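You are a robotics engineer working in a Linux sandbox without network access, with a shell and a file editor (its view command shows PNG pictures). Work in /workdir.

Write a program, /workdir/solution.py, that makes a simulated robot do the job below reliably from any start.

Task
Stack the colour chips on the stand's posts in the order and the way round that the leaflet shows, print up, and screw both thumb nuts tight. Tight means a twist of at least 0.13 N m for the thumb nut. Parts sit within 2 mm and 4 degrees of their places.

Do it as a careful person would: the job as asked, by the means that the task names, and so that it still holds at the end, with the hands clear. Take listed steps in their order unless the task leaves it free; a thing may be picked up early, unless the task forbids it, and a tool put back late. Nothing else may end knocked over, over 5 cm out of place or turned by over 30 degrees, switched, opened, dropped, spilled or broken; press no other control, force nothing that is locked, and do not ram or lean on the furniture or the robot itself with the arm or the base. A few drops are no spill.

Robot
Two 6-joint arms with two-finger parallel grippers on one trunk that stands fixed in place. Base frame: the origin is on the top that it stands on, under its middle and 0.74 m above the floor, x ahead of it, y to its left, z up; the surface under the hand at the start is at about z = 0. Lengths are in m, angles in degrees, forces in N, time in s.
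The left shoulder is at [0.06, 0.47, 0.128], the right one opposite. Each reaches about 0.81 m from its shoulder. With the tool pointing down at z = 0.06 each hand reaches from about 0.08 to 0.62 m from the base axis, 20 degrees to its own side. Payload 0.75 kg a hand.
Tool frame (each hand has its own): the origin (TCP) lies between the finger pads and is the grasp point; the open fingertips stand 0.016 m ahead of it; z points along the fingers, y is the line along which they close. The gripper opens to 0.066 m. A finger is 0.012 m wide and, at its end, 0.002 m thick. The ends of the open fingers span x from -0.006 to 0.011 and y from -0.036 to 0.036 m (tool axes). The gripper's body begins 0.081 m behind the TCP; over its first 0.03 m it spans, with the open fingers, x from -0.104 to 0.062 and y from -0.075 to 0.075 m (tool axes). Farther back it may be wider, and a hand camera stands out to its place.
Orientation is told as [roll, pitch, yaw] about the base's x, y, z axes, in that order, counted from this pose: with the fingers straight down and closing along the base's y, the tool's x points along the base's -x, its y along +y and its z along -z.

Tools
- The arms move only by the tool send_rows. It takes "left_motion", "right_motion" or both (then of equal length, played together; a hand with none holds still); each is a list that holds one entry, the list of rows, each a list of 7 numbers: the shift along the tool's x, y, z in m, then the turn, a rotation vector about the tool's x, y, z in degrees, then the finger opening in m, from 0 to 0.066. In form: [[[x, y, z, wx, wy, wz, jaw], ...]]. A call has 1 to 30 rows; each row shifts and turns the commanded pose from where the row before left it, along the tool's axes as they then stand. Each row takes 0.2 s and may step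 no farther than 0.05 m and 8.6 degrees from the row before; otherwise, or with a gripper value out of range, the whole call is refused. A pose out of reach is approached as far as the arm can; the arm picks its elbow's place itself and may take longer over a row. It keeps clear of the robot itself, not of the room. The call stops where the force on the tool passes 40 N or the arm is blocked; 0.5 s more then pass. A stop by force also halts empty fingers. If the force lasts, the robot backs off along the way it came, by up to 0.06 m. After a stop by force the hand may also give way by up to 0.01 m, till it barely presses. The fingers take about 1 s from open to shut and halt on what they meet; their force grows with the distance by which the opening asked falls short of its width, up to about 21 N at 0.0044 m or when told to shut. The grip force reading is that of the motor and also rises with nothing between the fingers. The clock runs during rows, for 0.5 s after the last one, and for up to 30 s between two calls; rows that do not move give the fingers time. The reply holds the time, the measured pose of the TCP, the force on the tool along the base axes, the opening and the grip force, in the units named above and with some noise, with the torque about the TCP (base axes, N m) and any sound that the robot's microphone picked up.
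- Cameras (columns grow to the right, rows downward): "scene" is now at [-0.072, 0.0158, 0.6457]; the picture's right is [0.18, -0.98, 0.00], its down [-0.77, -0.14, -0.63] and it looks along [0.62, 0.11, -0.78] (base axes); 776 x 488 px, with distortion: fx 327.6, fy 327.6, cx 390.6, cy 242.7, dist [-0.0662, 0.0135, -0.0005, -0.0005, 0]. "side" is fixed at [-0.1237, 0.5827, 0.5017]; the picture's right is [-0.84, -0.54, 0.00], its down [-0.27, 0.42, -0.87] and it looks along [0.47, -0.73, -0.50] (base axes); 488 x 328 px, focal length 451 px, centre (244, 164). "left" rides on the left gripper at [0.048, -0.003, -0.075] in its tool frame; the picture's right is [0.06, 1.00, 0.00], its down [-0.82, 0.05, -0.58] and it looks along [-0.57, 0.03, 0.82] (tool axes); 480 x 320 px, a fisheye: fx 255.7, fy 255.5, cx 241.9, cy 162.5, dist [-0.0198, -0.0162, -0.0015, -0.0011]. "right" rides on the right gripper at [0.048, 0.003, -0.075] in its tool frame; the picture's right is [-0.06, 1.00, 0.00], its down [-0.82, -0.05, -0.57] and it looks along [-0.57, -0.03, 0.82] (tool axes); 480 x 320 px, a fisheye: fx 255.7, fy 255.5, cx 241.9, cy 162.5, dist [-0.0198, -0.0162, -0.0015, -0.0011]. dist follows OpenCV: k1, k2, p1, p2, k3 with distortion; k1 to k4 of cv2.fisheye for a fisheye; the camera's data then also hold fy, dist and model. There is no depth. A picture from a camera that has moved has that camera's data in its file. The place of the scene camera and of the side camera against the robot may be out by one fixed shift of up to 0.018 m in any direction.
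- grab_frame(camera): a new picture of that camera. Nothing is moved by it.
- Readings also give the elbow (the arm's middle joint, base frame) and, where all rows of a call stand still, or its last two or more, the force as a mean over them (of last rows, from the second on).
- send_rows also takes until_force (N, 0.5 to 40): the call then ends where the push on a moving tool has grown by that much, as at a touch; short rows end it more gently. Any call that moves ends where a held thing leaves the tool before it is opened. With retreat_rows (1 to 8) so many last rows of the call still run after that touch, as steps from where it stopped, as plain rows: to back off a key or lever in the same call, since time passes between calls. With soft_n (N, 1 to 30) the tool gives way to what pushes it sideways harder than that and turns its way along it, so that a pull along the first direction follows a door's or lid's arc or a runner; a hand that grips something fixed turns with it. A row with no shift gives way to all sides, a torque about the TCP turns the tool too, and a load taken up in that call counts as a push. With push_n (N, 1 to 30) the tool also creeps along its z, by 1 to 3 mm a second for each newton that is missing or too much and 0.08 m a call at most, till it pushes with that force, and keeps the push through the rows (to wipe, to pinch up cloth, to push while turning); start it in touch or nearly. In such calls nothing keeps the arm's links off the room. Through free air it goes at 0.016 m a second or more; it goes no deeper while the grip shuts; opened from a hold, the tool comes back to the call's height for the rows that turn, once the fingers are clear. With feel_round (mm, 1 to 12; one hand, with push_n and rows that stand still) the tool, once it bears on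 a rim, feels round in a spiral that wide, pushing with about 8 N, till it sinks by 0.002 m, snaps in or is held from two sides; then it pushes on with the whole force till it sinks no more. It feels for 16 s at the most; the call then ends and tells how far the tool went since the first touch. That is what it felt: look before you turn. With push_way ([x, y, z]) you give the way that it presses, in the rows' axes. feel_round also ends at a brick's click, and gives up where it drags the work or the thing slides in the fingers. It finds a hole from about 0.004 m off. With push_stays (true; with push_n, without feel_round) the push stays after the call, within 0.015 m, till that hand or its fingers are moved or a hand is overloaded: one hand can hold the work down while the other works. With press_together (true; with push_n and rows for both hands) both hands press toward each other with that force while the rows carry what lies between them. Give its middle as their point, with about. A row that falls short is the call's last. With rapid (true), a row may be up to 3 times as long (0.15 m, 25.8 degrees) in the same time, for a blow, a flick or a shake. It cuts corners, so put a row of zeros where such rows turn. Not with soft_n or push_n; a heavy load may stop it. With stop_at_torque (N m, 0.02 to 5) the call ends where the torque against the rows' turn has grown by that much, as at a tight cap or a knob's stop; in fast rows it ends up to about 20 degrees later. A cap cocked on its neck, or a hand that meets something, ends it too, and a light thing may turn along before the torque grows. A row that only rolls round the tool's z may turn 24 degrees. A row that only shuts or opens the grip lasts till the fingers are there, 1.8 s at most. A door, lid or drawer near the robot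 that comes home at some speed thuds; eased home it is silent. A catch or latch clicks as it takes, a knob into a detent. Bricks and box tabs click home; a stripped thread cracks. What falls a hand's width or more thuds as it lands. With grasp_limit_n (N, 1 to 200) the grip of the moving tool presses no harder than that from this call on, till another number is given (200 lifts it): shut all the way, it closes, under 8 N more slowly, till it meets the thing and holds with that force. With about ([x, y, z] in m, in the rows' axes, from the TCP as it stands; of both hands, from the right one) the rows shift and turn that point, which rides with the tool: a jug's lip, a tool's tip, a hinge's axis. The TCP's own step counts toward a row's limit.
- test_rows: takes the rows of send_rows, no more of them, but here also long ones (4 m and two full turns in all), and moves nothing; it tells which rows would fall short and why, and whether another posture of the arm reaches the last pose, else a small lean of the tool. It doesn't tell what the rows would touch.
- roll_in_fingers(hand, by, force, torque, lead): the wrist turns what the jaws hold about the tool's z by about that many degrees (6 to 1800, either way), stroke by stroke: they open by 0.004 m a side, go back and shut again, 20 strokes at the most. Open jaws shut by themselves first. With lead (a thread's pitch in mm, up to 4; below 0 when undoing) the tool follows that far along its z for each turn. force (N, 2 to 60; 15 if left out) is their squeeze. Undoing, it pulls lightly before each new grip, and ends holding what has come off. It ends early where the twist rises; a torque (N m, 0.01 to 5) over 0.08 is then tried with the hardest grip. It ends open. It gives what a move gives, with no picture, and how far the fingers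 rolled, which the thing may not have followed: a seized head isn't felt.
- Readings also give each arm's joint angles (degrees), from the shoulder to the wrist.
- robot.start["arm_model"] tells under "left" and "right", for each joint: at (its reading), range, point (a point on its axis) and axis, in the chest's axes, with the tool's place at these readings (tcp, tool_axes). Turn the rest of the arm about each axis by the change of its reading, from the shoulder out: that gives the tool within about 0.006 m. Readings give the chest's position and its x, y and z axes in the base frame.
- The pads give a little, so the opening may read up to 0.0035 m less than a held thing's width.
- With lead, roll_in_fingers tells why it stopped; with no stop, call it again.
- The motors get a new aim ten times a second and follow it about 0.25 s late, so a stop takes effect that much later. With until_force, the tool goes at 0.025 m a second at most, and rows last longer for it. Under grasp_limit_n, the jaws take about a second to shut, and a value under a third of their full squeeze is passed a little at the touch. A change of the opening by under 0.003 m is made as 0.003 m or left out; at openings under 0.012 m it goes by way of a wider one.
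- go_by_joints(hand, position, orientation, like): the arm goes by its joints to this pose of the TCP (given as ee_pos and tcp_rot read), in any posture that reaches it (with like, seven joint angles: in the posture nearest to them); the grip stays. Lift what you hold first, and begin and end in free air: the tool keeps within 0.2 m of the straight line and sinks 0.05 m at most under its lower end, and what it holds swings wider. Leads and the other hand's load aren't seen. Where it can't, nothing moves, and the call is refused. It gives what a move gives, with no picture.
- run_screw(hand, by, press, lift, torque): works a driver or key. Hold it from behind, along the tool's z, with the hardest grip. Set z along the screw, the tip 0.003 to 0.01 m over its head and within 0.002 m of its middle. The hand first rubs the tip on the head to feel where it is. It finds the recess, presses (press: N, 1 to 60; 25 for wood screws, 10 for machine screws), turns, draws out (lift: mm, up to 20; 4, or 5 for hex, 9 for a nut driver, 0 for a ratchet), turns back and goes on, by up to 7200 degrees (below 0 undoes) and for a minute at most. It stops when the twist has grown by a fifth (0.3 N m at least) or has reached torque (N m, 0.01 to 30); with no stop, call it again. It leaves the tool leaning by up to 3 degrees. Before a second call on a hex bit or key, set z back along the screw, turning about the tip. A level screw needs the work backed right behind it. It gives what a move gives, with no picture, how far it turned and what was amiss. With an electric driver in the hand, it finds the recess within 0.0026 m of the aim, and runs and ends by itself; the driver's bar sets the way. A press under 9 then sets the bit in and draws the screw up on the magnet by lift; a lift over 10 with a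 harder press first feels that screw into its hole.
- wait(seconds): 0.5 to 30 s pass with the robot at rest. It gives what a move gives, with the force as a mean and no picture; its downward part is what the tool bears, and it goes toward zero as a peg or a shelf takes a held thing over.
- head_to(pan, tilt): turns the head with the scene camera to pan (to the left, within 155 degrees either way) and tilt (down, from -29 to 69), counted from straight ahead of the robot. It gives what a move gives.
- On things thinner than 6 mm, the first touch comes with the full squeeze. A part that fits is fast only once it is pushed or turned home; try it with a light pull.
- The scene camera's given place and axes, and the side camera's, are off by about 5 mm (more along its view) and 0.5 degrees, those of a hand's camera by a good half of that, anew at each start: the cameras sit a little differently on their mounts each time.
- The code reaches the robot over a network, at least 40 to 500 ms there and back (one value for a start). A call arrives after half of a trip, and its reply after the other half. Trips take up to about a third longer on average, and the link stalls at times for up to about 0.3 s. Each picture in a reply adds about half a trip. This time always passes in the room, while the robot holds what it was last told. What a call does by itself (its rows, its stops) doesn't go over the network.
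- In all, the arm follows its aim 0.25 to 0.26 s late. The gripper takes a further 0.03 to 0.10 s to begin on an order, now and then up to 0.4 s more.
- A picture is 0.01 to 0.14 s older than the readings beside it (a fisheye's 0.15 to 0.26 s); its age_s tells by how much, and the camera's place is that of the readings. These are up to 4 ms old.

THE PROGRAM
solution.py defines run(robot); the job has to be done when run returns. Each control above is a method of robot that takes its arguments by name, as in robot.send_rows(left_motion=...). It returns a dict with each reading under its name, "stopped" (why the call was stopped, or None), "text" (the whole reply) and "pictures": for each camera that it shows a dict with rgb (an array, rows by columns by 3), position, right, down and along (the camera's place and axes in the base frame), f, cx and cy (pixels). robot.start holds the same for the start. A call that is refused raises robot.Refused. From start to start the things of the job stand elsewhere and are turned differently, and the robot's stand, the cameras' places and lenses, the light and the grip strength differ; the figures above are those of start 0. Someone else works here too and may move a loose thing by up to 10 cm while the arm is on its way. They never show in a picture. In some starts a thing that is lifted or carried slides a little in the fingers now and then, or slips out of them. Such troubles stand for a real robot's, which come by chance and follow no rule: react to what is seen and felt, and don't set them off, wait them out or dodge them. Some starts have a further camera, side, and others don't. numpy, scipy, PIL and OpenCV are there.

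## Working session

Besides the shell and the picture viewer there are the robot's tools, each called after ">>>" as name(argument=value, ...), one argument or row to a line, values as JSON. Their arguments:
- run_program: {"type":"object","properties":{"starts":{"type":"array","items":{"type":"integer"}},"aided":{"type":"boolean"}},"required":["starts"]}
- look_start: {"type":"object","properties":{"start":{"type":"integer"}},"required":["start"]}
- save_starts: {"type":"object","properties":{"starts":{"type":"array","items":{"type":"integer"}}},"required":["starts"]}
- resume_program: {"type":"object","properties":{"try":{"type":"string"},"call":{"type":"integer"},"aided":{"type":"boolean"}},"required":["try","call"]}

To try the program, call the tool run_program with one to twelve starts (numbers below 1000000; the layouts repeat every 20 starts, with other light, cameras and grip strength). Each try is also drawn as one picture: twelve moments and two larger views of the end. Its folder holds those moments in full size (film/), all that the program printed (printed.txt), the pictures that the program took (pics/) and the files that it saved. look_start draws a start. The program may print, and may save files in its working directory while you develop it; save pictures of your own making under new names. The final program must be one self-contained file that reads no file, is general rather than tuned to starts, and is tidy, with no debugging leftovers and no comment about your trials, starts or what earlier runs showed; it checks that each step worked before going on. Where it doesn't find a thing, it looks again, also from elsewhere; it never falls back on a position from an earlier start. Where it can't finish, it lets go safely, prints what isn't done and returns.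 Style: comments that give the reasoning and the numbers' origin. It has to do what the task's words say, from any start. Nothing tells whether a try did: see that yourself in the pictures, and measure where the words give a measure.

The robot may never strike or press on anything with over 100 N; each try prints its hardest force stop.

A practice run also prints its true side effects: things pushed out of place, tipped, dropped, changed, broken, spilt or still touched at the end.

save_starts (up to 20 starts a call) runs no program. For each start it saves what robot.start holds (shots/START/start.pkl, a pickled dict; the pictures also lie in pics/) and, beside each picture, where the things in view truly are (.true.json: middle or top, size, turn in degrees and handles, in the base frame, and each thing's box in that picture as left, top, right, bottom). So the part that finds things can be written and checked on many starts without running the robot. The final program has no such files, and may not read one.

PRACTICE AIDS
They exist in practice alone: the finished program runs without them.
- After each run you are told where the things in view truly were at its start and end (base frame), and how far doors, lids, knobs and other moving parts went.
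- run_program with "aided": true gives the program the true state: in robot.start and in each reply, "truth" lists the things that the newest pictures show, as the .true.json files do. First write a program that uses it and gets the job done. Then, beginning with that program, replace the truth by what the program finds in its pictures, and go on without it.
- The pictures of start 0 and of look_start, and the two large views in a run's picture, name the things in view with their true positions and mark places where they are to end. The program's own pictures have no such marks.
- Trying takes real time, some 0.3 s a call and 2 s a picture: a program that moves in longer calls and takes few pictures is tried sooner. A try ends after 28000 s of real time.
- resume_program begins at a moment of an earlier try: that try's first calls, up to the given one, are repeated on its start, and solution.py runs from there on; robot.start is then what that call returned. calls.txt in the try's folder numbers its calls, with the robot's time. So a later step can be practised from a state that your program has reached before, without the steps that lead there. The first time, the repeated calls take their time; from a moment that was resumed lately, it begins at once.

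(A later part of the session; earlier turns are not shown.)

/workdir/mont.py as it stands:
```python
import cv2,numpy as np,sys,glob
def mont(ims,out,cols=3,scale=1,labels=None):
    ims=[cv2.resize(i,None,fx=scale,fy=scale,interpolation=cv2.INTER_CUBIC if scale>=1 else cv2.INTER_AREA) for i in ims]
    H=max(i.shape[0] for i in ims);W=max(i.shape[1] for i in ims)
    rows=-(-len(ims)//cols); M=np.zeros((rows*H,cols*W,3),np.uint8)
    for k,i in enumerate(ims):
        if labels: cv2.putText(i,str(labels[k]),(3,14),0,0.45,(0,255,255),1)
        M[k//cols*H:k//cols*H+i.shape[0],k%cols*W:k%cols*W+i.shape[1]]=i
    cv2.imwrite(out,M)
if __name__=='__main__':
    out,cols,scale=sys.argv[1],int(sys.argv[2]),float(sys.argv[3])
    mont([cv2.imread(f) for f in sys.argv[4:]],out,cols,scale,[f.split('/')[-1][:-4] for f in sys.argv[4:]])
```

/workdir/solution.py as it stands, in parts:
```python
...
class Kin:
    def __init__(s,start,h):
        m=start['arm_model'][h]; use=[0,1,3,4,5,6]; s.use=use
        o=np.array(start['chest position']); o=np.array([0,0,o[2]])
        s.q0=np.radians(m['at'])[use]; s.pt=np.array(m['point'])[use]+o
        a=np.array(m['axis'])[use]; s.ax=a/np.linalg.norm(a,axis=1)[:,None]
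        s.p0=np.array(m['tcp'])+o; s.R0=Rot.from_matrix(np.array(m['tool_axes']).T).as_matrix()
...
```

```bash
cd /workdir; mkdir -p src
cat > src/1_geometry.py <<'EOF'
import cv2
import numpy as np
from scipy.optimize import linear_sum_assignment
from scipy.spatial.transform import Rotation

MM = 0.001
DEG = np.pi / 180


# ---------------------------------------------------------------- poses (4 x 4)

def pose(shift=(0, 0, 0), turn=(0, 0, 0)):
    T = np.eye(4)
    T[:3, :3] = cv2.Rodrigues(np.array(turn, float))[0]
    T[:3, 3] = shift
    return T


def inv(T):
    return np.linalg.inv(T)


def carry(T, points):
    return np.asarray(points, float) @ T[:3, :3].T + T[:3, 3]


def nudged(T, d):
    """T shifted by d[:3] and turned about its own origin by d[3:], both in the outer axes."""
    out = pose(T[:3, 3] + d[:3], d[3:])
    out[:3, :3] = out[:3, :3] @ T[:3, :3]
    return out


def gap(T, goal):
    """The d for which nudged(T, d) is goal."""
    turn = Rotation.from_matrix(goal[:3, :3] @ T[:3, :3].T).as_rotvec()
    return np.r_[goal[:3, 3] - T[:3, 3], turn]


def raised(T, dz):
    return pose((0, 0, dz)) @ T


def at_height(T, z):
    return raised(T, z - T[2, 3])


def flat(x, y, z, yaw=0.0):
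    return pose((x, y, z), (0, 0, yaw))


def yaw_of(T):
    return np.arctan2(T[1, 0], T[0, 0])


def tilt_of(T):
    return np.arccos(np.clip(T[2, 2], -1, 1))


def spread(x, y, z, roll, pitch, yaw):
    """Covariance of a pose from its standard deviations in mm and degrees."""
    return np.diag(np.r_[np.array([x, y, z]) * MM, np.array([roll, pitch, yaw]) * DEG] ** 2 + 1e-12)


FINGERS_DOWN = np.diag([-1.0, 1.0, -1.0, 1.0])


# ---------------------------------------------------------------- shapes of the kit
# Dimensions in mm, by photogrammetry of the parts. A chip's x points to its neck, the
# stand's x to the narrow end of its pedestal, and the board's x away from the robot.

class Shape:
    """Upright prisms: points on their rims to look for, and boxes that hide other things.

    A rim point holds x, y, its outward normal and two heights: that of the sharpest edge
    when the side wall faces the camera, and when it faces away."""

    def __init__(self):
        self.rim = np.zeros((0, 6))
        self.boxes = []

    def points(self, xy, normal, z):
        z = np.broadcast_to(z, (len(xy), 2))
        self.rim = np.vstack([self.rim, np.c_[xy * MM, normal, z * MM]])

    def line(self, a, b, z, step=2.0):
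        """An edge from a to b, with the material on its left, and its mirror image in y."""
        a, b = np.array(a, float), np.array(b, float)
        length = np.linalg.norm(b - a)
        n = max(2, round(length / step))
        xy = a + (np.arange(n)[:, None] + 0.5) / n * (b - a)
        normal = np.tile([b[1] - a[1], a[0] - b[0]], (n, 1)) / length
        for side in (1, -1):
            self.points(xy * (1, side), normal * (1, side), z)

    def circle(self, x, radius, z, n, hole=False):
        angle = np.arange(n) * 2 * np.pi / n
        out = np.c_[np.cos(angle), np.sin(angle)]
        self.points(out * radius + (x, 0), -out if hole else out, z)

    def box(self, x, y, z):
        self.boxes.append(np.sort([x, y, z]).T * MM)


CHIP_WIDTH, CHIP_THICK = 42 * MM, 3 * MM
HOLES = np.array([[-31, 0, 0], [37, 0, 0]]) * MM         # a chip's origin is on its top face
POSTS = np.array([[-27, 0, 74], [41, 0, 74]]) * MM       # tips; heights count from the table
SEAT_X = POSTS[0, 0] - HOLES[0, 0]                       # a stacked chip's middle on the stand
POST_TOP, PEDESTAL_TOP, RAIL_TOP, BOARD_TOP = 74 * MM, 30 * MM, 16 * MM, 8 * MM
BOARD_HALF = np.array([140, 335]) * MM
NUT_RADIUS, NUT_HEIGHT = 13 * MM, 14 * MM
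RACK_ROWS, RACK_COLUMNS = (-65, 63), (112, 186, 260)     # places on the rails, on either side
CHIP_HALF_OUTLINE = [(-47, 16), (-45.5, 19.5), (-42, 21), (19.5, 21), (22, 19.5), (24, 17),
                     (27, 10), (47, 10)]


def chip_shape():
    s = Shape()
    s.line((-47, 15), (-47, 0), 0)
    s.line((18, 21), (-41, 21), 0)
    s.line((45, 10), (29, 10), 0)
    s.line((47, 0), (47, 7.5), 0, 1.5)
    for hole in HOLES:
        s.circle(hole[0] / MM, 3.3, 0, 14, hole=True)
    s.box((-47, 27), (-21, 21), (-3, 0))
    s.box((27, 47), (-10, 10), (-3, 0))
    return s


def stand_shape():
    # The edges are bevelled, so they show about a millimetre inside the faces' heights.
    s = Shape()
    for a, b in (((-65, 41), (-65, 0)), ((61, 44.93), (-61, 44.93)), ((65, 0), (65, 41))):
        s.line(a, b, (9.0, 18.64))
    for a, b in (((-38.8, 13), (-38.8, 0)), ((21, 14.8), (-37, 14.8)), ((23, 10), (23, 14)),
                 ((47.5, 8), (25, 8)), ((49.1, 0), (49.1, 7))):
        s.line(a, b, 29.35)
    s.box((-65, 65), (-45, 45), (8, 20))
    s.box((-39, 23), (-15, 15), (20, 30))
    s.box((23, 49), (-8, 8), (20, 30))
    for post in POSTS / MM:
        s.box((post[0] - 3, post[0] + 3), (-3, 3), (30, 74))
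    return s


def board_shape():
    s = Shape()
    x, y = 139.85, 334.8
    for a, b in (((-x, 330), (-x, 0)), ((136, y), (-136, y)), ((x, 0), (x, 330))):
        s.line(a, b, (0.7, 7.3), 7)
    for rail in (row + dx for row in RACK_ROWS for dx in (-41, 27.95)):
        s.line((rail - 3, 283), (rail - 3, 89), 15.7, 4)
        s.line((rail + 3, 89), (rail + 3, 283), 15.7, 4)
        s.line((rail - 2, 87), (rail + 2, 87), 15.7, 1)
        s.line((rail + 2, 285), (rail - 2, 285), 15.7, 1)
        for side in (1, -1):
            s.box((rail - 3, rail + 3), (87 * side, 285 * side), (8, 16))
    return s


def nut_shape():
    s = Shape()
    s.box((-13, 13), (-13, 13), (-7, 7))                 # a nut's origin is its middle
    return s


CHIP, STAND, BOARD, NUT = chip_shape(), stand_shape(), board_shape(), nut_shape()

# Edges of one finger in tool axes, y counted outward from its gripping face: the inner
# side, the tip and the outer side. They were triangulated from the hand cameras.
FINGER_EDGES = np.array([[[-20.5, 4.8, -44], [-1, 0, 15.9]], [[0.4, 0, 15.9], [4.5, 0, 16]],
                         [[8, 0.9, 16], [19.6, 9, -48.2]]]) * MM
FINGER_OUTLINE = np.array([[-30, 6, -70], [-20.5, 4.8, -44], [-1, 0, 16], [6, 0, 16], [8, 1, 16],
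                           [16, 6.5, -28], [26, 8, -42], [26, 32, -42], [26, 90, -42],
                           [-30, 90, -70]]) * MM
PAD_X, TIP_Z = 2.4 * MM, 16 * MM                         # middle of a fingertip
WIDE_OPEN = 0.066


class Thing:
    def __init__(self, name, shape, T, doubt=None):
        self.name, self.shape, self.T = name, shape, T
        self.doubt = doubt        # covariance of T; None holds the thing fixed in a fit
        self.seen = 0             # rim points that were in view in the last fit
        self.match = 0.0          # share of them that lay on an edge of the picture
EOF
cat > src/2_view.py <<'EOF'


# ---------------------------------------------------------------- pictures

class View:
    """A picture, its lens, and the camera's pose T in the frame that the caller works in."""

    def __init__(self, picture):
        self.rgb = np.asarray(picture["rgb"]).astype(np.float32)
        axes = np.column_stack([picture["right"], picture["down"], picture["along"]])
        self.told = pose(picture["position"], Rotation.from_matrix(axes).as_rotvec())
        self.T = self.told
        self.focal = np.array([picture["f"], picture.get("fy", picture["f"])])
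        self.centre = np.array([picture["cx"], picture["cy"]])
        self.k = np.array(picture.get("dist", np.zeros(5)))
        self.fisheye = picture.get("model") == "fisheye"
        self.hidden = np.ones(self.rgb.shape[:2], np.uint8)
        self.hidden[4:-4, 4:-4] = 0
        if self.fisheye:          # the image circle ends about one focal length from the centre
            rows, columns = np.indices(self.hidden.shape)
            self.hidden[np.hypot(columns - self.centre[0], rows - self.centre[1]) > self.focal[0]] = 1

    def lens(self, Q):
        """Pixels of points that are given in the camera's axes."""
        k = self.k
        if self.fisheye:
            r = np.hypot(Q[..., 0], Q[..., 1]) + 1e-12
            t = np.minimum(np.arctan2(r, Q[..., 2]), 1.45)
            bent = t * np.polyval([k[3], k[2], k[1], k[0], 1], t * t)
            return Q[..., :2] * (bent / r)[..., None] * self.focal + self.centre
        depth = np.maximum(Q[..., 2], 0.05)
        x, y = Q[..., 0] / depth, Q[..., 1] / depth
        r2 = x * x + y * y
        gain = np.polyval([k[4], k[1], k[0], 1], r2)
        bent = [x * gain + 2 * k[2] * x * y + k[3] * (r2 + 2 * x * x),
                y * gain + k[2] * (r2 + 2 * y * y) + 2 * k[3] * x * y]
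        return np.stack(bent, -1) * self.focal + self.centre

    def project(self, X):
        return self.lens((X - self.T[:3, 3]) @ self.T[:3, :3])

    def across(self, X, tangent):
        """Pixels of edge points and the unit vectors across the edge there."""
        uv = self.project(X)
        along = self.project(X + 1e-4 * tangent) - uv
        along /= np.linalg.norm(along, axis=1, keepdims=True) + 1e-12
        return uv, np.c_[-along[:, 1], along[:, 0]]

    def sample(self, uv, image=None):
        uv = np.clip(uv, -10, 10000).astype(np.float32)
        return cv2.remap(self.rgb if image is None else image, uv[..., 0], uv[..., 1],
                         cv2.INTER_CUBIC, borderMode=cv2.BORDER_REPLICATE)

    def index(self, uv):
        rows, columns = self.hidden.shape
        return (np.clip(uv[..., 1] + 0.5, 0, rows - 1).astype(int),
                np.clip(uv[..., 0] + 0.5, 0, columns - 1).astype(int))

    def shows(self, uv):
        return self.hidden[self.index(uv)] == 0

    def hide(self, outline, margin=5):
        """Mark what lies inside a polygon in space as not to be looked at."""
        share = np.linspace(0, 1, 8)[:, None]
        X = np.vstack([a + share * (b - a) for a, b in zip(outline, np.roll(outline, -1, 0))])
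        uv = np.clip(self.project(X), -5000, 5000).round().astype(np.int32)
        cv2.fillPoly(self.hidden, [uv], 1)
        cv2.polylines(self.hidden, [uv], True, 1, 2 * margin)

    def nearest_edge(self, uv, normal, reach, image=None):
        """Offset along each normal (px) of the strongest near edge, and its strength."""
        steps = np.arange(-reach - 1, reach + 1.01, 0.25)
        strip = np.atleast_3d(self.sample(uv[:, None] + steps[:, None] * normal[:, None], image))
        slope = np.linalg.norm(strip[:, 4:] - strip[:, :-4], axis=2)
        before, here, after, steps = slope[:, :-4], slope[:, 2:-2], slope[:, 4:], steps[4:-4]
        peak = (here >= slope[:, 1:-3]) & (here >= slope[:, 3:-1]) & (here > np.maximum(before, after))
        best = np.argmax(here * peak * np.exp(-0.6 * (steps / reach) ** 2), axis=1)
        a, b, c, found = (x[np.arange(len(uv)), best] for x in (before, here, after, peak))
        return steps[best] + np.clip(0.25 * (a - c) / (a - 2 * b + c - 1e-6), -0.3, 0.3), b * found


def rim_points(thing, eye):
    """A thing's rim points as they show from the point eye, and their tangents."""
    rim = thing.shape.rim
    facing = np.sum((carry(inv(thing.T), eye)[:2] - rim[:, :2]) * rim[:, 2:4], axis=1) > 0
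    points = np.c_[rim[:, :2], np.where(facing, rim[:, 4], rim[:, 5])]
    tangents = np.c_[-rim[:, 3], rim[:, 2], np.zeros(len(rim))]
    return carry(thing.T, points), tangents @ thing.T[:3, :3].T


def unblocked(X, eye, things, owner=None):
    """Which of the points X no thing's box hides from eye, with 1.5 mm to spare."""
    clear = np.ones(len(X), bool)
    spare = np.array([1.5, 1.5, 0]) * MM
    for number, thing in enumerate(things):
        back = inv(thing.T)
        start = carry(back, X)
        way = carry(back, eye) - start + 1e-12
        for low, high in thing.shape.boxes:
            a, b = (low - spare - start) / way, (high + spare - start) / way
            enter, leave = np.minimum(a, b).max(axis=1), np.maximum(a, b).min(axis=1)
            hit = (leave > enter) & (leave > 0.002)
            if owner is not None:                    # a rim lies on its own box
                hit &= (owner != number) | (enter > 0)
            clear &= ~hit
    return clear


def visible_rims(view, things, blockers=()):
    eye = view.T[:3, 3]
    rims = [rim_points(thing, eye) for thing in things]
    X, tangent = (np.vstack(part) for part in zip(*rims))
    owner = np.repeat(np.arange(len(things)), [len(rim[0]) for rim in rims])
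    uv, normal = view.across(X, tangent)
    keep = np.flatnonzero(view.shows(uv))
    keep = keep[unblocked(X[keep], eye, list(things) + list(blockers), owner[keep])]
    return X[keep], uv[keep], normal[keep], owner[keep]


def pose_slopes(view, X, normal, origin):
    """How far (px) each edge point moves across its edge when nudged about origin."""
    uv = view.project(X)
    G = np.column_stack([np.sum((view.project(X + step) - uv) * normal, axis=1)
                         for step in 1e-6 * np.eye(3)]) / 1e-6
    return np.c_[G, np.cross(X - origin, G)]


EDGE_STRENGTH = 9.0     # grey levels a pixel: above the cameras' grain
EDGE_NOISE = 0.5        # px; single edges are better, but neighbours share their errors


def fit(view, things, view_doubt=None, reaches=(6, 4, 2.5, 1.5, 1.5), blockers=()):
    """Move the camera and the things, as far as their doubts allow, till their rims lie on
    the picture's edges. Returns the covariances that remain, the camera's first."""
    bodies = [view] + list(things)
    doubts = [view_doubt] + [thing.doubt for thing in things]
    free = [i for i, doubt in enumerate(doubts) if doubt is not None]
    before = [body.T for body in bodies]
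    prior = np.zeros((6 * len(free),) * 2)
    for j, i in enumerate(free):
        prior[6 * j:6 * j + 6, 6 * j:6 * j + 6] = inv(doubts[i])
    information = prior
    for thing in things:
        thing.seen, thing.match = 0, 0.0
    for reach in reaches:
        X, uv, normal, owner = visible_rims(view, things, blockers)
        if len(X) < 10:
            break
        offset, strength = view.nearest_edge(uv, normal, reach)
        J = np.zeros((len(X), len(prior)))
        for j, i in enumerate(free):
            mine = owner == i - 1 if i else slice(None)
            slopes = pose_slopes(view, X[mine], normal[mine], bodies[i].T[:3, 3])
            J[mine, 6 * j:6 * j + 6] = slopes if i else -slopes
        trust = (strength > EDGE_STRENGTH) * np.minimum(strength / (4 * EDGE_STRENGTH), 1)
        back = np.concatenate([gap(bodies[i].T, before[i]) for i in free])
        step = np.zeros(len(prior))
        for width in reach / np.array([1.5, 2.5, 4, 4, 4]):      # Cauchy weights, ever stricter
            weight = trust / (1 + ((offset - J @ step) / width) ** 2) / EDGE_NOISE ** 2
            information = (J.T * weight) @ J + prior
            step = np.linalg.solve(information, (J.T * weight) @ offset + prior @ back)
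        for j, i in enumerate(free):
            bodies[i].T = nudged(bodies[i].T, step[6 * j:6 * j + 6])
        on_edge = (strength > EDGE_STRENGTH) & (np.abs(offset - J @ step) < 0.7)
        for number, thing in enumerate(things):
            thing.seen = int(np.sum(owner == number))
            thing.match = np.sum(on_edge[owner == number]) / max(thing.seen, 1)
    left = inv(information)
    for j, i in enumerate(free):
        doubts[i] = left[6 * j:6 * j + 6, 6 * j:6 * j + 6]
    return doubts


def overall_match(things):
    return sum(t.match * t.seen for t in things) / max(sum(t.seen for t in things), 1)


def swing_onto(view, things, span, blockers=()):
    """First guesses for a fit: the camera turned, within span, so that most rims meet edges."""
    X, _, normal, _ = visible_rims(view, things, blockers)
    stride = len(X) // 300 + 1
    X, normal = X[::stride], normal[::stride]
    soft = cv2.GaussianBlur(view.rgb, (0, 0), 2.5)
    gx, gy = cv2.Sobel(soft, -1, 1, 0) / 8, cv2.Sobel(soft, -1, 0, 1) / 8
    angles = np.arange(-span, span + 1e-6, DEG)
    turns = np.stack(np.meshgrid(angles, angles, angles[::2]), -1).reshape(-1, 3)
    axes = view.T[:3, :3] @ Rotation.from_rotvec(turns).as_matrix()
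    at = view.index(view.lens((X - view.T[:3, 3]) @ axes))
    slope = np.linalg.norm(gx[at] * normal[:, :1] + gy[at] * normal[:, 1:], axis=2)
    score = (np.minimum(slope, 10) * (view.hidden[at] == 0)).sum(axis=1)
    guesses = []
    for _ in range(3):
        best = turns[np.argmax(score)]
        guesses.append(view.T @ pose(turn=best))
        score[np.linalg.norm(turns - best, axis=1) < 2.5 * DEG] = 0
    return guesses
EOF
cat > src/4_arm.py <<'EOF'


# ---------------------------------------------------------------- arms

class Trouble(Exception):
    """A step did not work; the caller looks again or gives up."""


class Chain:
    """An arm's kinematics as its motors know them (robot.start["arm_model"])."""

    def __init__(self, start, hand):
        model = start["arm_model"][hand]
        self.used = [i for i, axis in enumerate(model["axis"]) if np.any(axis)]
        chest = np.array([0, 0, start["chest position"][2]])
        self.home = np.radians(model["at"])[self.used]
        self.limits = np.radians(model["range"])[self.used]
        self.points = np.array(model["point"])[self.used] + chest
        self.axes = np.array(model["axis"])[self.used]
        self.axes /= np.linalg.norm(self.axes, axis=1, keepdims=True)
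        turn = Rotation.from_matrix(np.transpose(model["tool_axes"])).as_rotvec()
        self.tool = pose(model["tcp"] + chest, turn)

    def forward(self, q):
        """The tool's pose and its Jacobian."""
        T, axes, points = np.eye(4), [], []
        for axis, point, angle in zip(self.axes, self.points, q - self.home):
            axes.append(T[:3, :3] @ axis)
            points.append(carry(T, point))
            joint = pose(point, axis * angle)
            joint[:3, 3] -= joint[:3, :3] @ point
            T = T @ joint
        T = T @ self.tool
        return T, np.c_[np.cross(axes, T[:3, 3] - points), axes].T

    def solve(self, goal, q, forward=None):
        """Joint angles for a pose, or None. The elbow is kept 10 degrees from stretched and
        every joint 3 degrees from its stop, which leaves room for corrections."""
        low, high = self.limits[:, 0] + 3 * DEG, self.limits[:, 1] - 3 * DEG
        low[2] = 10 * DEG
        for _ in range(40):
            T, J = (forward or self.forward)(q)
            miss = gap(T, goal)
            if np.abs(miss).max() < 1e-5:
                return q
            step = np.linalg.solve(J.T @ J + 1e-6 * np.eye(6), J.T @ miss)
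            q = np.clip(q + step / max(1, np.abs(step).max() / 0.5), low, high)
        return None


class Arm:
    """Moves one hand to poses in the board's frame.

    The readings are off by some millimetres and degrees. A Kalman filter learns that error
    from the hand's pictures; its state is a shift and turn of the base (0:6), the joints'
    offsets (6:12), a shift and turn of the tool (12:18) and the sag of shoulder and elbow."""

    def __init__(self, robot, hand):
        self.robot, self.hand = robot, hand
        self.chain = Chain(robot.start, hand)
        self.base = np.eye(4)                    # the robot's base in the board's frame
        self.error = np.zeros(20)
        self.doubt = np.diag(np.r_[[6 * MM] * 3, [0.7 * DEG] * 3, np.array([1, 1, 1, 2, 2, 3]) * DEG,
                                   [5 * MM] * 3, [2 * DEG] * 3, [1.5 * DEG] * 2] ** 2)
        self.aim = self.chain.home               # the joints' commanded angles
        self.jaw = WIDE_OPEN
        self.held = None                         # a Thing whose pose is in tool axes
        self.read(robot.start)
        self.told_mounts = [inv(self.reading) @ View(robot.start["pictures"][hand]).told]
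        self.mount = self.told_mounts[0]         # the camera's true pose in tool axes
        self.last_look = self.q

    def read(self, reply):
        """Joint angles from all the readings: the place is told to 0.1 mm, angles to 0.1 degree."""
        turn = Rotation.from_euler("xyz", reply[self.hand + "_tcp_rot"], degrees=True)
        self.reading = pose(reply[self.hand + "_ee_pos"], turn.as_rotvec()) @ FINGERS_DOWN
        self.q = self.joints_at(self.reading, np.radians(reply[self.hand + "_joint angles"])[self.chain.used])
        self.opening = reply[self.hand + "_opening"]
        self.reply = reply

    def joints_at(self, reading, near):
        for _ in range(2):
            T, J = self.chain.forward(near)
            near = near + np.linalg.solve(J.T @ J + 1e-6 * np.eye(6), J.T @ gap(T, reading))
        return near

    def model(self, q):
        """The tool's true pose for motor angles q, its Jacobian, and its slopes in the state."""
        e = self.error
        lever = self.chain.forward(q)[1][2, 1:3]
        T, J = self.chain.forward(q + e[6:12] + np.r_[0, lever * e[18:], 0, 0, 0])
        base = nudged(self.base, e[:6])
        T = base @ T @ pose(e[12:15], e[15:18])
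        J = np.kron(np.eye(2), base[:3, :3]) @ J
        by_base = np.eye(6)
        by_base[:3, 3:] = np.cross(T[:3, 3] - base[:3, 3], np.eye(3))
        return T, J, np.c_[by_base, J, np.kron(np.eye(2), T[:3, :3]), J[:, 1:3] * lever]

    @property
    def tool(self):
        return self.model(self.q)[0]

    def solve(self, goal, near=None):
        return self.chain.solve(goal, self.q if near is None else near, lambda q: self.model(q)[:2])

    # -- looking

    def picture(self):
        """A picture in tool axes with the fingers masked."""
        view = View(self.robot.grab_frame(camera=self.hand)["pictures"][self.hand])
        # The picture's own pose is fresher than the last reading, as the joints creep.
        self.told_mounts.append(inv(self.reading) @ view.told)
        first = self.told_mounts[0]
        told_mount = nudged(first, np.median([gap(first, m) for m in self.told_mounts[-40:]], axis=0))
        self.q = self.joints_at(view.told @ inv(told_mount), self.q)
        view.T = self.mount
        for side in (1, -1):
            view.hide((FINGER_OUTLINE + (0, self.opening / 2, 0)) * (1, side, 1))
        return view

    def find_mount(self):
        """Where the camera truly sits, from the outline of the open fingers."""
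        view = self.picture()
        dark = 40 * np.log(np.minimum(view.rgb.max(axis=2), 80) + 10)   # mutes the background
        X, tangent = [], []
        for side in (1, -1):
            for (a, b), n in zip((FINGER_EDGES + (0, self.opening / 2, 0)) * (1, side, 1), (24, 8, 24)):
                X.extend(a + np.linspace(0.05, 0.93, n)[:, None] * (b - a))
                tangent.extend([b - a] * n)
        X, tangent = np.array(X), np.array(tangent)
        results = []
        for dz in (0, 6 * MM, -6 * MM):
            view.T = self.mount @ pose((0, 0, dz))
            for reach in (16, 12, 8, 6, 4, 3, 2, 2):
                uv, normal = view.across(X, tangent)
                offset, strength = view.nearest_edge(uv, normal, reach, dark)
                J = -pose_slopes(view, X, normal, view.T[:3, 3])[:, :3]
                weight = (strength > 4) / (1 + (3 * offset / reach) ** 2)
                step = np.linalg.solve((J.T * weight) @ J + 1e5 * np.eye(3), (J.T * weight) @ offset)
                view.T = pose(step) @ view.T
            results.append((np.mean((strength > 4) & (np.abs(offset) < 0.8)), view.T))
        match, mount = max(results, key=lambda result: result[0])
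        if match > 0.5:
            self.mount = mount
        return match > 0.5

    def locate(self, view, things):
        """Fit a picture from this hand to the things and learn the arm's error from it.
        The view is left in the board's frame. Tells whether the picture matched."""
        # What the model leaves out grows with the way from the last picture.
        way = min(np.abs(self.q - self.last_look).max() / (15 * DEG), 1)
        self.doubt[12:18, 12:18] += spread(*[0.15 + 0.5 * way] * 3, *[0.03 + 0.12 * way] * 3)
        self.last_look = self.q
        tool, _, H = self.model(self.q)
        expected = tool @ self.mount
        H[:3] += np.cross(H[3:].T, expected[:3, 3] - tool[:3, 3]).T
        S = H @ self.doubt @ H.T
        poses = [thing.T for thing in things]

        def attempt(guess, doubt, reaches):
            view.T = guess
            for thing, T in zip(things, poses):
                thing.T = T
            left = fit(view, things, doubt, reaches, self.blockers(guess))
            return overall_match(things), view.T, left

        match, _, left = attempt(expected, S, (6, 4, 2.5, 1.5, 1.5))
        if match < 0.5 or np.trace(S[3:, 3:]) > (2 * DEG) ** 2:
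            view.T, loose = expected, S + spread(5, 5, 5, 3, 3, 3)
            guesses = [expected] + swing_onto(view, things, 9 * DEG, self.blockers(expected))
            best = max((attempt(g, loose, (12, 9, 6, 4, 2.5)) for g in guesses), key=lambda a: a[0])
            match, _, left = attempt(best[1], loose, (4, 2.5, 1.5, 1.5))
            if match < 0.4:
                view.T = expected
                for thing, T in zip(things, poses):
                    thing.T = T
                return False
        gain = self.doubt @ H.T @ inv(S)
        for _ in range(3):                       # the first correction is too big to be linear
            self.error += gain @ gap(self.tool @ self.mount, view.T)
        self.doubt -= gain @ (S - left[0]) @ gain.T
        for thing, T, doubt in zip(things, poses, left[1:]):
            if thing.match < 0.4:
                thing.T = T
            elif doubt is not None:
                thing.doubt = doubt + spread(0.05, 0.05, 0, 0, 0, 0.04)
        return True

    def blockers(self, camera):
        if self.held is None:
            return []
        return [Thing(self.held.name, self.held.shape, camera @ inv(self.mount) @ self.held.T)]

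    # -- moving

    def play(self, path, jaw=None, **options):
        """Send one row for each set of joint angles in path."""
        self.jaw = self.jaw if jaw is None else jaw
        for first in range(0, len(path), 30):
            rows, T = [], self.chain.forward(self.aim)[0]
            for q in path[first:first + 30]:
                goal = self.chain.forward(q)[0]
                step = gap(np.eye(4), inv(T) @ goal)
                rows.append(np.r_[step[:3], step[3:] / DEG, self.jaw].tolist())
                T = goal
            self.read(self.robot.send_rows(**{self.hand + "_motion": [rows]}, **options))
            self.aim = q
            if self.reply["stopped"] or "out of reach" in self.reply["text"]:
                self.aim = self.q                # the robot goes on from where it stands
                raise Trouble("the %s hand stopped: %s" % (self.hand, self.reply["stopped"] or "out of reach"))

    def path_through(self, goals, step):
        path, q = [], self.aim
        for goal in goals:
            T = self.model(q)[0]
            way = gap(T, goal)
            n = int(max(np.linalg.norm(way[:3]) / step, np.linalg.norm(way[3:]) / (7 * DEG))) + 1
            for i in range(1, n + 1):
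                q = self.solve(nudged(T, way * i / n), q)
                if q is None:
                    raise Trouble("out of the %s hand's reach" % self.hand)
                path.append(q)
        return path

    def go(self, *goals, step=0.03, jaw=None, settle=False, **options):
        """Straight lines through the goals. Friction leaves the joints up to a degree short;
        settle shakes that out with a fading wiggle that starts just wider than the friction."""
        path = self.path_through(goals, step)
        if settle:
            path += [path[-1] + FRICTION * 1.3 * (-1) ** i * (1 - i / 12) for i in range(12)]
            path.append(path[-13])
        self.play(path + path[-1:], jaw, **options)

    def grip(self, jaw, **options):
        self.play([self.aim] * 2, jaw, **options)


# How far each joint's command can lead it before it breaks loose (from single-joint ramps).
FRICTION = np.array([0.22, 1.05, 0.7, 0.45, 0.55, 0.42]) * DEG
EOF
mkdir -p dev; cat > dev/log.py <<'EOF'


import pickle, time, traceback
class Logged:
    def __init__(s, robot):
        s._r = robot; s.start = robot.start; s.Refused = robot.Refused; s.calls = []
    def __getattr__(s, name):
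        def call(**kw):
            try: r = getattr(s._r, name)(**kw)
            except s.Refused as e:
                s.calls.append((name, kw, 'REFUSED ' + str(e))); raise
            s.calls.append((name, kw, r)); return r
        return call
    def save(s, extra=None):
        def slim(r):
            if not isinstance(r, dict): return r
            r = dict(r); r['pictures'] = {c: dict(p, rgb=cv2.imencode('.png', p['rgb'])[1]) for c, p in r.get('pictures', {}).items()}
            return r
        pickle.dump(dict(start=slim(s.start), calls=[(n, k, slim(r)) for n, k, r in s.calls], extra=extra), open('log.pkl', 'wb'))
_run = run
def run(robot):
    np.set_printoptions(precision=2, suppress=True, linewidth=200)
    r = Logged(robot); t = time.process_time()
    try: _run(r)
    except Exception: traceback.print_exc(file=__import__('sys').stdout)
    r.save(); print('cpu %.0f' % (time.process_time() - t)); print('\n' * 3000)
EOF
cat > build.sh <<'EOF'
#!/bin/bash
# ./build.sh            final program;  ./build.sh log  final + logging;  ./build.sh exp1 log  experiment
cd /workdir; cat src/[0-9]*.py > solution.py
for d in "$@"; do cat dev/$d.py >> solution.py; done
python3 -m py_compile solution.py
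EOF
chmod +x build.sh
cat > dev/exp1.py <<'EOF'


def fmt(T): return np.r_[T[:3,3]/MM, Rotation.from_matrix(T[:3,:3]).as_rotvec(degrees=True)]
def setup(robot):
    tr = {t['name']: t for t in robot.start['truth']}
    base = inv(flat(*tr['kit board']['centre'][:2], 0))
    board = Thing('board', BOARD, np.eye(4))
    stand = Thing('stand', STAND, base @ flat(*tr['chip stand']['centre'][:2], 0), spread(1,1,0,0,0,1))
    chips = {n[:-5]: Thing(n, CHIP, base @ flat(*t['centre'][:2], 0.019), spread(1,1,0,0,0,1)) for n, t in tr.items() if n.endswith(' chip')}
    L, R = Arm(robot, 'left'), Arm(robot, 'right')
    L.go(flat(.2, .33, .25) @ FINGERS_DOWN); R.go(flat(.2, -.3, .25) @ FINGERS_DOWN)
    for a in (L, R):
        a.base = base; print(a.find_mount(), gap(a.told_mounts[0], a.mount)[:3] / MM)
    return board, stand, chips, L, R
def run(robot):
    board, stand, chips, L, R = setup(robot)
    def look():
        v = R.picture(); T0 = R.tool
        if R.held:
            R.held.doubt = spread(3,1,3,4,6,2); d = fit(v, [R.held], None, (10,6,4,2.5,1.5,1.5))
            print('   held', fmt(FINGERS_DOWN @ R.held.T), '%.2f' % R.held.match, R.held.seen)
        th = [board, stand] + list(chips.values())
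        ok = R.locate(v, th)
        print('   look', len(robot.calls), ok, '%.2f' % overall_match(th), 'st %.2f' % stand.match, gap(T0, R.tool) / np.r_[[MM]*3,[DEG]*3], 'tool', fmt(R.tool @ FINGERS_DOWN), 'stand', fmt(stand.T)[[0,1,5]])
    R.go(flat(-.07, -.05, .18) @ FINGERS_DOWN); look()
    R.go(flat(-.05, 0, .12) @ FINGERS_DOWN); look()
    c = chips['brown']
    G = FINGERS_DOWN @ pose((-PAD_X, 0, -7.5*MM))
    R.go(raised(c.T @ G, .09), raised(c.T @ G, .035), jaw=.058, settle=True); look()
    R.go(raised(c.T @ G, .002), step=.01, settle=True); look()
    R.grip(0); print(R.opening, R.reply['right_finger_force'])
    R.held = chips.pop('brown'); c.T = inv(R.tool) @ c.T
    look()
    R.go(at_height(R.tool, .11), step=.015); look()
    rng = np.random.default_rng(1)
    for k in range(30):
        goal = stand.T @ flat(SEAT_X, 0, POST_TOP + CHIP_THICK + .008)
        off = rng.normal(size=2) * .0004 * (k > 5)
        R.go(pose((*off, 0)) @ goal @ inv(c.T), settle=True); look()
        rel = inv(stand.T) @ R.tool @ c.T
        # shoulder alone
        q = R.aim.copy(); J = R.model(R.q)[1]
        dq = (POST_TOP + CHIP_THICK - rel[2,3]) / J[2,1]
        qq = R.q.copy(); qq[1] += dq
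        rel = inv(stand.T) @ R.model(qq)[0] @ c.T
        print(k, 'MISS at touch', ((carry(rel, HOLES - (0,0,.003)) - POSTS) / MM).ravel())
        q1 = q.copy(); q1[1] = R.q[1] + dq + 0.7 * DEG - .007 / J[2,1]
        R.play([q + (q1 - q) * i / 8 for i in range(1, 9)] + [q1]); look()
        rel = inv(stand.T) @ R.tool @ c.T
        print(k, 'AFTER        ', ((carry(rel, HOLES - (0,0,.003)) - POSTS) / MM).ravel(), R.reply['right_ft_force'], R.opening)
        q2 = q.copy(); q2[1] -= 1.2 * DEG
        R.play([q1 + (q2 - q1) * i / 5 for i in range(1, 6)])
EOF
./build.sh exp1 log
```

```text
(no output)
```

>>> run_program(
  starts=[0],
  aided=true,
)

```text
start 0: the program ran to its end; ended at 298 s after 166 calls; force stops 0; side effects: chips brown is still touched; picture: runs/006_start0/film.png
truly, at the start (base frame, m): black chip middle [0.408, 0.131, 0.018], turned -90.0 degrees; brown chip middle [0.28, -0.167, 0.018], turned -90.0 degrees; red chip middle [0.408, -0.315, 0.018], turned -90.0 degrees; orange chip middle [0.28, 0.057, 0.018], turned -90.0 degrees; yellow chip middle [0.28, -0.315, 0.018], turned -90.0 degrees; green chip middle [0.408, 0.205, 0.018], turned -90.0 degrees; teal chip middle [0.28, 0.131, 0.018], turned -90.0 degrees; blue chip middle [0.408, -0.167, 0.018], turned -90.0 degrees; purple chip middle [0.28, -0.241, 0.018], turned -90.0 degrees; pink chip middle [0.28, 0.205, 0.018], turned -90.0 degrees; cover chip middle [0.408, 0.057, 0.018], turned -90.0 degrees; thumb nut middle [0.156, -0.011, 0.007], turned -42.0 degrees; thumb nut middle [0.133, -0.103, 0.007], turned -28.0 degrees; chip stand middle [0.332, -0.055, 0.041], turned -90.0 degrees; kit board middle [0.345, -0.055, 0.008], turned -90.0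 degrees; teal t-shirt middle [0.447, 0.468, 0.044], its own corners (two of the hem, then the upper outer ends) [[0.353, 0.46, 0.004], [0.457, 0.487, 0.002], [0.366, 0.339, 0.012], [0.378, 0.528, 0.001]], the middle of its top edge [0.557, 0.436, 0.004], 12% lying open
truly, at the end (base frame, m): black chip middle [0.408, 0.131, 0.018], turned -90.0 degrees; brown chip middle [0.337, -0.056, 0.078], turned -89.0 degrees; red chip middle [0.408, -0.315, 0.018], turned -90.0 degrees; orange chip middle [0.28, 0.057, 0.018], turned -90.0 degrees; yellow chip middle [0.28, -0.315, 0.018], turned -90.0 degrees; green chip middle [0.408, 0.205, 0.018], turned -90.0 degrees; teal chip middle [0.28, 0.131, 0.018], turned -90.0 degrees; blue chip middle [0.408, -0.167, 0.018], turned -90.0 degrees; purple chip middle [0.28, -0.241, 0.018], turned -90.0 degrees; pink chip middle [0.28, 0.205, 0.018], turned -90.0 degrees; cover chip middle [0.408, 0.057, 0.018], turned -90.0 degrees; thumb nut middle [0.156, -0.011, 0.007], turned -42.0 degrees; thumb nut middle [0.133, -0.103, 0.007], turned -28.0 degrees; chip stand middle [0.332, -0.056, 0.041], turned -90.0 degrees; kit board middle [0.345, -0.055, 0.008], turned -90.0 degrees; colour chip leaflet middle [0.6, -0.079, 0.133], turned -90.0 degrees
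```

```bash
cd /workdir; f=$(ls -d runs/* | tail -1)/printed.txt; grep . $f | head -30; grep -E "MISS|AFTER|Error|Trouble" $f | tail -56
```

```text
True [-3.25 -0.49  2.11]
True [ 1.15 -2.82  5.  ]
   look 6 True 0.93 st 0.96 [-3.99  3.19  0.76  0.88 -0.01  2.71] tool [-75.61 -50.22 181.15   1.06   0.29   2.79] stand [-12.54  -0.45  -0.1 ]
   look 8 True 0.93 st 0.92 [ 0.7  -0.07  0.07  0.07  0.03 -0.03] tool [-50.69  -3.39 121.09   0.16   0.13   0.16] stand [-12.5   -0.44  -0.06]
   look 10 True 0.90 st 0.64 [ 0.34  0.46 -0.06 -0.08  0.04  0.03] tool [ -62.75 -112.8    61.59    0.02    0.1     0.12] stand [-12.43  -0.33  -0.05]
   look 12 True 0.90 st 0.73 [-0.19 -0.1  -0.08 -0.    0.03  0.06] tool [ -62.21 -111.63   27.54    0.21    0.02    0.05] stand [-12.33  -0.33  -0.01]
0.041 20.9
   held [-2.24 -0.09 -8.81 -0.94 -0.09  0.26] 0.87 107
   look 14 True 0.93 st 0.76 [ 0.12 -0.09 -0.18 -0.01 -0.    0.  ] tool [ -62.28 -111.41   27.53    0.24   -0.07    0.06] stand [-12.29  -0.36   0.02]
   held [-2.33 -0.22 -8.98  0.5  -0.19  0.18] 0.82 107
   look 16 True 0.88 st 0.68 [ 0.02 -0.14  0.53  0.1   0.03 -0.01] tool [ -64.15 -113.23  103.07   -0.22    0.67    0.06] stand [-12.32  -0.28  -0.01]
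   held [-2.31 -0.34 -9.    1.68 -0.56  0.49] 0.85 108
   look 18 True 0.92 st 1.00 [ 0.08  0.01 -0.79 -0.13  0.07 -0.01] tool [-5.6   0.98 93.18 -0.49  0.27 -0.19] stand [-12.32  -0.37  -0.01]
0 MISS at touch [-0.01  0.25  0.12 -0.01  0.61 -0.08]
   held [-1.61  0.18 -8.83 -4.81  0.12 -0.12] 0.79 106
   look 20 True 0.91 st 0.99 [-0.09 -0.04 -0.03  0.    0.01 -0.01] tool [-6.73 -0.42 76.44 -2.12  1.33 -0.22] stand [-12.34  -0.41  -0.02]
0 AFTER         [ -0.27  -0.31  -8.55  -0.29  -0.73 -10.26] [-2.3, -2.4, 2.4] 0.041
   held [-1.69  0.31 -7.4  -1.18  2.04 -0.44] 0.71 106
   look 23 True 0.93 st 0.95 [ 0.07 -0.1   0.46 -0.01 -0.03 -0.  ] tool [-7.37 -1.1  89.41  4.42  0.34  0.04] stand [-12.34  -0.42  -0.05]
1 MISS at touch [-1.15  0.07  1.47 -1.23 -0.2  -1.77]
   held [-2.12  0.65 -4.5   4.79  6.28 -1.41] 0.55 106
   look 25 True 0.90 st 0.90 [-0.25 -0.   -0.2  -0.02  0.01 -0.02] tool [-6.95 -1.46 77.08  3.62  0.91 -0.26] stand [-12.36  -0.46  -0.06]
1 AFTER         [-0.9   0.89 -0.34 -1.46 -0.2  -8.98] [1.3, 2.1, 3.5] 0.041
   held [-2.71 -0.14 -8.37  0.53  0.57  0.21] 0.76 107
   look 28 True 0.93 st 0.95 [-0.05  0.15  0.    0.04  0.05  0.06] tool [-7.64  0.08 90.52 -4.64 -6.16  1.46] stand [-12.36  -0.51  -0.07]
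2 MISS at touch [-0.89 -2.01 -2.78 -1.21  0.36  3.38]
   held [ -2.43   0.16  -5.18 -10.08   3.62   0.83] 0.64 107
   look 30 True 0.94 st 0.95 [ 0.13  0.03  0.12  0.   -0.01  0.02] tool [-8.01  0.73 79.38 -5.42 -5.56  0.72] stand [-12.35  -0.52  -0.09]
2 AFTER         [-1.44 -0.58 -3.87 -1.49  0.87 -1.73] [-4.2, -6.7, 2.1] 0.041
   held [-2.13 -0.09 -8.61 -1.52  1.08  0.29] 0.78 106
2 MISS at touch [-0.89 -2.01 -2.78 -1.21  0.36  3.38]
2 AFTER         [-1.44 -0.58 -3.87 -1.49  0.87 -1.73] [-4.2, -6.7, 2.1] 0.041
3 MISS at touch [ 0.38  0.63 -1.15  0.32 -0.23  1.44]
3 AFTER         [-0.9   0.86 -7.29 -0.9   0.17 -6.52] [0.0, -1.1, 3.1] 0.041
4 MISS at touch [-1.59 -0.26  1.57 -1.68 -0.8  -1.86]
4 AFTER         [ -0.39  -0.41 -11.33  -0.41  -0.66 -12.86] [-4.6, -6.5, 0.5] 0.041
5 MISS at touch [-1.3   0.09  1.82 -1.42 -0.45 -2.17]
5 AFTER         [ -0.41  -0.19  -9.07  -0.45  -0.56 -11.1 ] [-2.1, -4.2, 2.1] 0.041
6 MISS at touch [-1.87 -0.26 -0.79 -1.89 -1.06  0.95]
6 AFTER         [ -0.46  -0.07  -9.82  -0.48  -0.48 -11.05] [-0.9, -1.9, 2.7] 0.041
7 MISS at touch [-1.   -0.91 -0.45 -1.02 -0.22  0.62]
7 AFTER         [-1.22  0.29 -3.8  -1.38 -0.02 -8.47] [-4.2, -7.0, 1.1] 0.041
8 MISS at touch [-2.05 -1.28  1.96 -2.18 -1.19 -2.32]
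8 AFTER         [ -1.8    0.94  -9.47  -1.85   0.67 -11.94] [-4.4, -5.9, 0.6] 0.041
9 MISS at touch [-0.14 -1.76 -2.   -0.34  0.77  2.42]
9 AFTER         [-0.69 -0.61 -7.06 -0.79  1.43 -3.88] [-4.6, -7.0, 0.8] 0.041
10 MISS at touch [-0.92  0.45 -0.32 -0.92  0.33  0.4 ]
10 AFTER         [-1.42  1.13 -1.03 -1.74  0.59 -7.65] [-1.0, -2.0, 2.3] 0.041
11 MISS at touch [ 0.46 -2.52 -1.38  0.36 -0.38  1.69]
11 AFTER         [ 1.76 -0.86  0.53  1.59  1.62  4.57] [-6.8, -9.5, 11.9] 0.041
12 MISS at touch [-1.6  -0.6  -0.34 -1.61  0.37  0.44]
12 AFTER         [-1.64 -0.69 -3.62 -1.83 -0.79 -8.7 ] [-3.9, -5.7, 0.6] 0.041
13 MISS at touch [-0.14  0.58 -1.32 -0.22 -0.67  1.58]
13 AFTER         [ 0.21  0.43 -7.54 -0.18 -3.25 -1.23] [-1.5, 0.9, 3.0] 0.041
14 MISS at touch [ 0.15 -2.26 -2.81 -0.15 -2.42  3.51]
14 AFTER         [-0.11  0.14 -9.89 -1.08  0.02  1.55] [-3.0, -3.7, 1.9] 0.041
15 MISS at touch [ 0.84 -2.22 -0.32  0.83 -1.74  0.5 ]
15 AFTER         [  1.31   0.26  -0.54   0.27   0.03 -12.38] [-2.1, -1.3, 2.4] 0.041
16 MISS at touch [ 0.44 -2.88 -3.28 -0.05  0.65  4.1 ]
16 AFTER         [ -0.23  -0.66  -8.3   -0.29  -0.34 -11.17] [-3.4, -4.8, 2.1] 0.041
17 MISS at touch [ 0.46 -1.34  1.99  0.32 -0.55 -2.28]
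17 AFTER         [-0.61 -1.12 -1.38 -1.03 -0.31 -8.81] [0.5, 1.7, 4.6] 0.041
18 MISS at touch [ 1.12  0.55 -2.59  0.82 -2.39  3.13]
18 AFTER         [-0.46  0.48 -9.44 -0.69  0.14 -3.88] [-5.3, -6.7, 0.0] 0.041
19 MISS at touch [ 0.66 -1.05  0.86  0.64 -1.34 -0.97]
19 AFTER         [ 0.1   1.91 -0.79 -0.49  0.46 -9.65] [-1.6, -1.1, 1.9] 0.041
20 MISS at touch [-0.46 -4.15 -1.25 -0.58 -1.25  1.53]
20 AFTER         [ 0.66 -3.99  1.54  0.38 -0.17  6.26] [-6.9, -11.2, 15.5] 0.041
21 MISS at touch [ 1.07 -1.14 -0.63  1.05 -1.41  0.83]
21 AFTER         [-0.33 -0.08 -8.08 -0.34 -0.48 -9.19] [0.0, 0.2, 3.2] 0.041
22 MISS at touch [-0.08 -1.84  0.34 -0.09 -1.67 -0.33]
22 AFTER         [  0.11  -0.41 -12.43   0.11  -0.57 -13.05] [-4.1, -7.3, -0.1] 0.041
23 MISS at touch [-0.29  0.18 -0.86 -0.33 -1.18  1.05]
23 AFTER         [  0.16  -0.08 -11.04   0.14  -0.81 -12.58] [-1.5, -2.5, 2.4] 0.041
24 MISS at touch [ 0.12  0.19 -1.24  0.06  0.51  1.49]
24 AFTER         [ -0.58   0.23  -7.67  -0.72   0.42 -11.98] [-1.1, -1.6, 3.6] 0.041
25 MISS at touch [ 0.25 -1.09  1.79  0.13 -1.42 -2.1 ]
25 AFTER         [ -0.01  -0.41 -10.89  -0.04  -0.18 -12.88] [-1.1, -0.7, 2.9] 0.041
26 MISS at touch [ 0.59  0.16  0.3   0.58  0.14 -0.34]
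26 AFTER         [  0.01  -0.16 -11.8    0.    -0.59 -12.6 ] [-3.4, -5.5, 0.9] 0.041
27 MISS at touch [ 1.4   0.54 -0.23  1.39  0.93  0.31]
27 AFTER         [ -0.3    0.34  -6.78  -0.49   0.11 -11.81] [-0.8, -1.7, 3.0] 0.041
28 MISS at touch [ 0.28  1.09  0.55  0.27  1.36 -0.64]
28 AFTER         [1.11 2.71 6.9  1.11 3.25 6.89] [-6.8, -11.9, 16.8] 0.041
29 MISS at touch [-0.62  0.74  2.01 -0.77  0.65 -2.4 ]
29 AFTER         [ -0.77   0.29 -11.49  -0.78   1.33 -11.8 ] [-6.0, -7.2, -0.4] 0.041
```

```bash
cd /workdir; cat > rp.py <<'EOF'
"""Offline replay of a logged try."""
import pickle,cv2,numpy as np,sys,glob
def fat(r):
    if isinstance(r,dict):
        r=dict(r);r['pictures']={c:dict(p,rgb=cv2.imdecode(p['rgb'],1)) for c,p in r['pictures'].items()}
    return r
class End(BaseException): pass
def folder(n): return sorted(glob.glob('/workdir/runs/%03d_*'%int(n)))[0]
class Replay:
    class Refused(Exception): pass
    def __init__(s,n,until=None):
        s.D=pickle.load(open(folder(n)+'/log.pkl','rb'));s.start=fat(s.D['start']);s.calls=[];s.until=until or len(s.D['calls'])
    def __getattr__(s,name):
        def call(**kw):
            if len(s.calls)>=s.until: raise End
            n,k,r=s.D['calls'][len(s.calls)];s.calls.append(0)
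            if n!=name: print('DIVERGED at',len(s.calls),n,name);raise End
            if isinstance(r,str): raise s.Refused(r)
            return fat(r)
        return call
def overlay(M,view,things,blockers=(),scale=2):
    im=cv2.resize((255*(view.rgb[...,::-1]/255)**.7).astype(np.uint8),None,fx=scale,fy=scale,interpolation=cv2.INTER_CUBIC)
    draw(M,im,view,things,blockers,scale);return im
def draw(M,im,view,things,blockers=(),scale=2):
    X,uv,n,o=M['visible_rims'](view,things,blockers)
    if not len(X): return
    d,g=view.nearest_edge(uv,n,1.5)
    for u,ok in zip(uv,(abs(d)<.7)&(g>9)): cv2.circle(im,tuple(((u+.5)*scale).astype(int)),1,(0,255,0) if ok else (0,0,255),-1)
def load(n=None):
    src=open(folder(n)+'/solution.py').read() if n else ''.join(open(f).read() for f in sorted(glob.glob('/workdir/src/[0-9]*.py')))
    M={};exec(compile(src,'sol','exec'),M);return M
np.set_printoptions(precision=2,suppress=True,linewidth=200)
EOF
cat > t4.py <<'EOF'
from rp import *
from mont import mont
import io,contextlib
M=load(6);r=Replay(6,32);ims=[];lab=[]
f0=M['fit']
def fit(view,things,*a,**k):
    o=f0(view,things,*a,**k)
    if len(things)==1: ims.append(overlay(M,view,things,scale=3)[:660,450:1020]);lab.append(len(r.calls))
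    return o
M['fit']=fit
try:
    with contextlib.redirect_stdout(io.StringIO()): M['_run'](r)
except End: pass
mont(ims[:6],'v/a.png',3,.85,lab)
EOF
python3 t4.py; grep cpu runs/006*/printed.txt
```

```text
cpu 8
```

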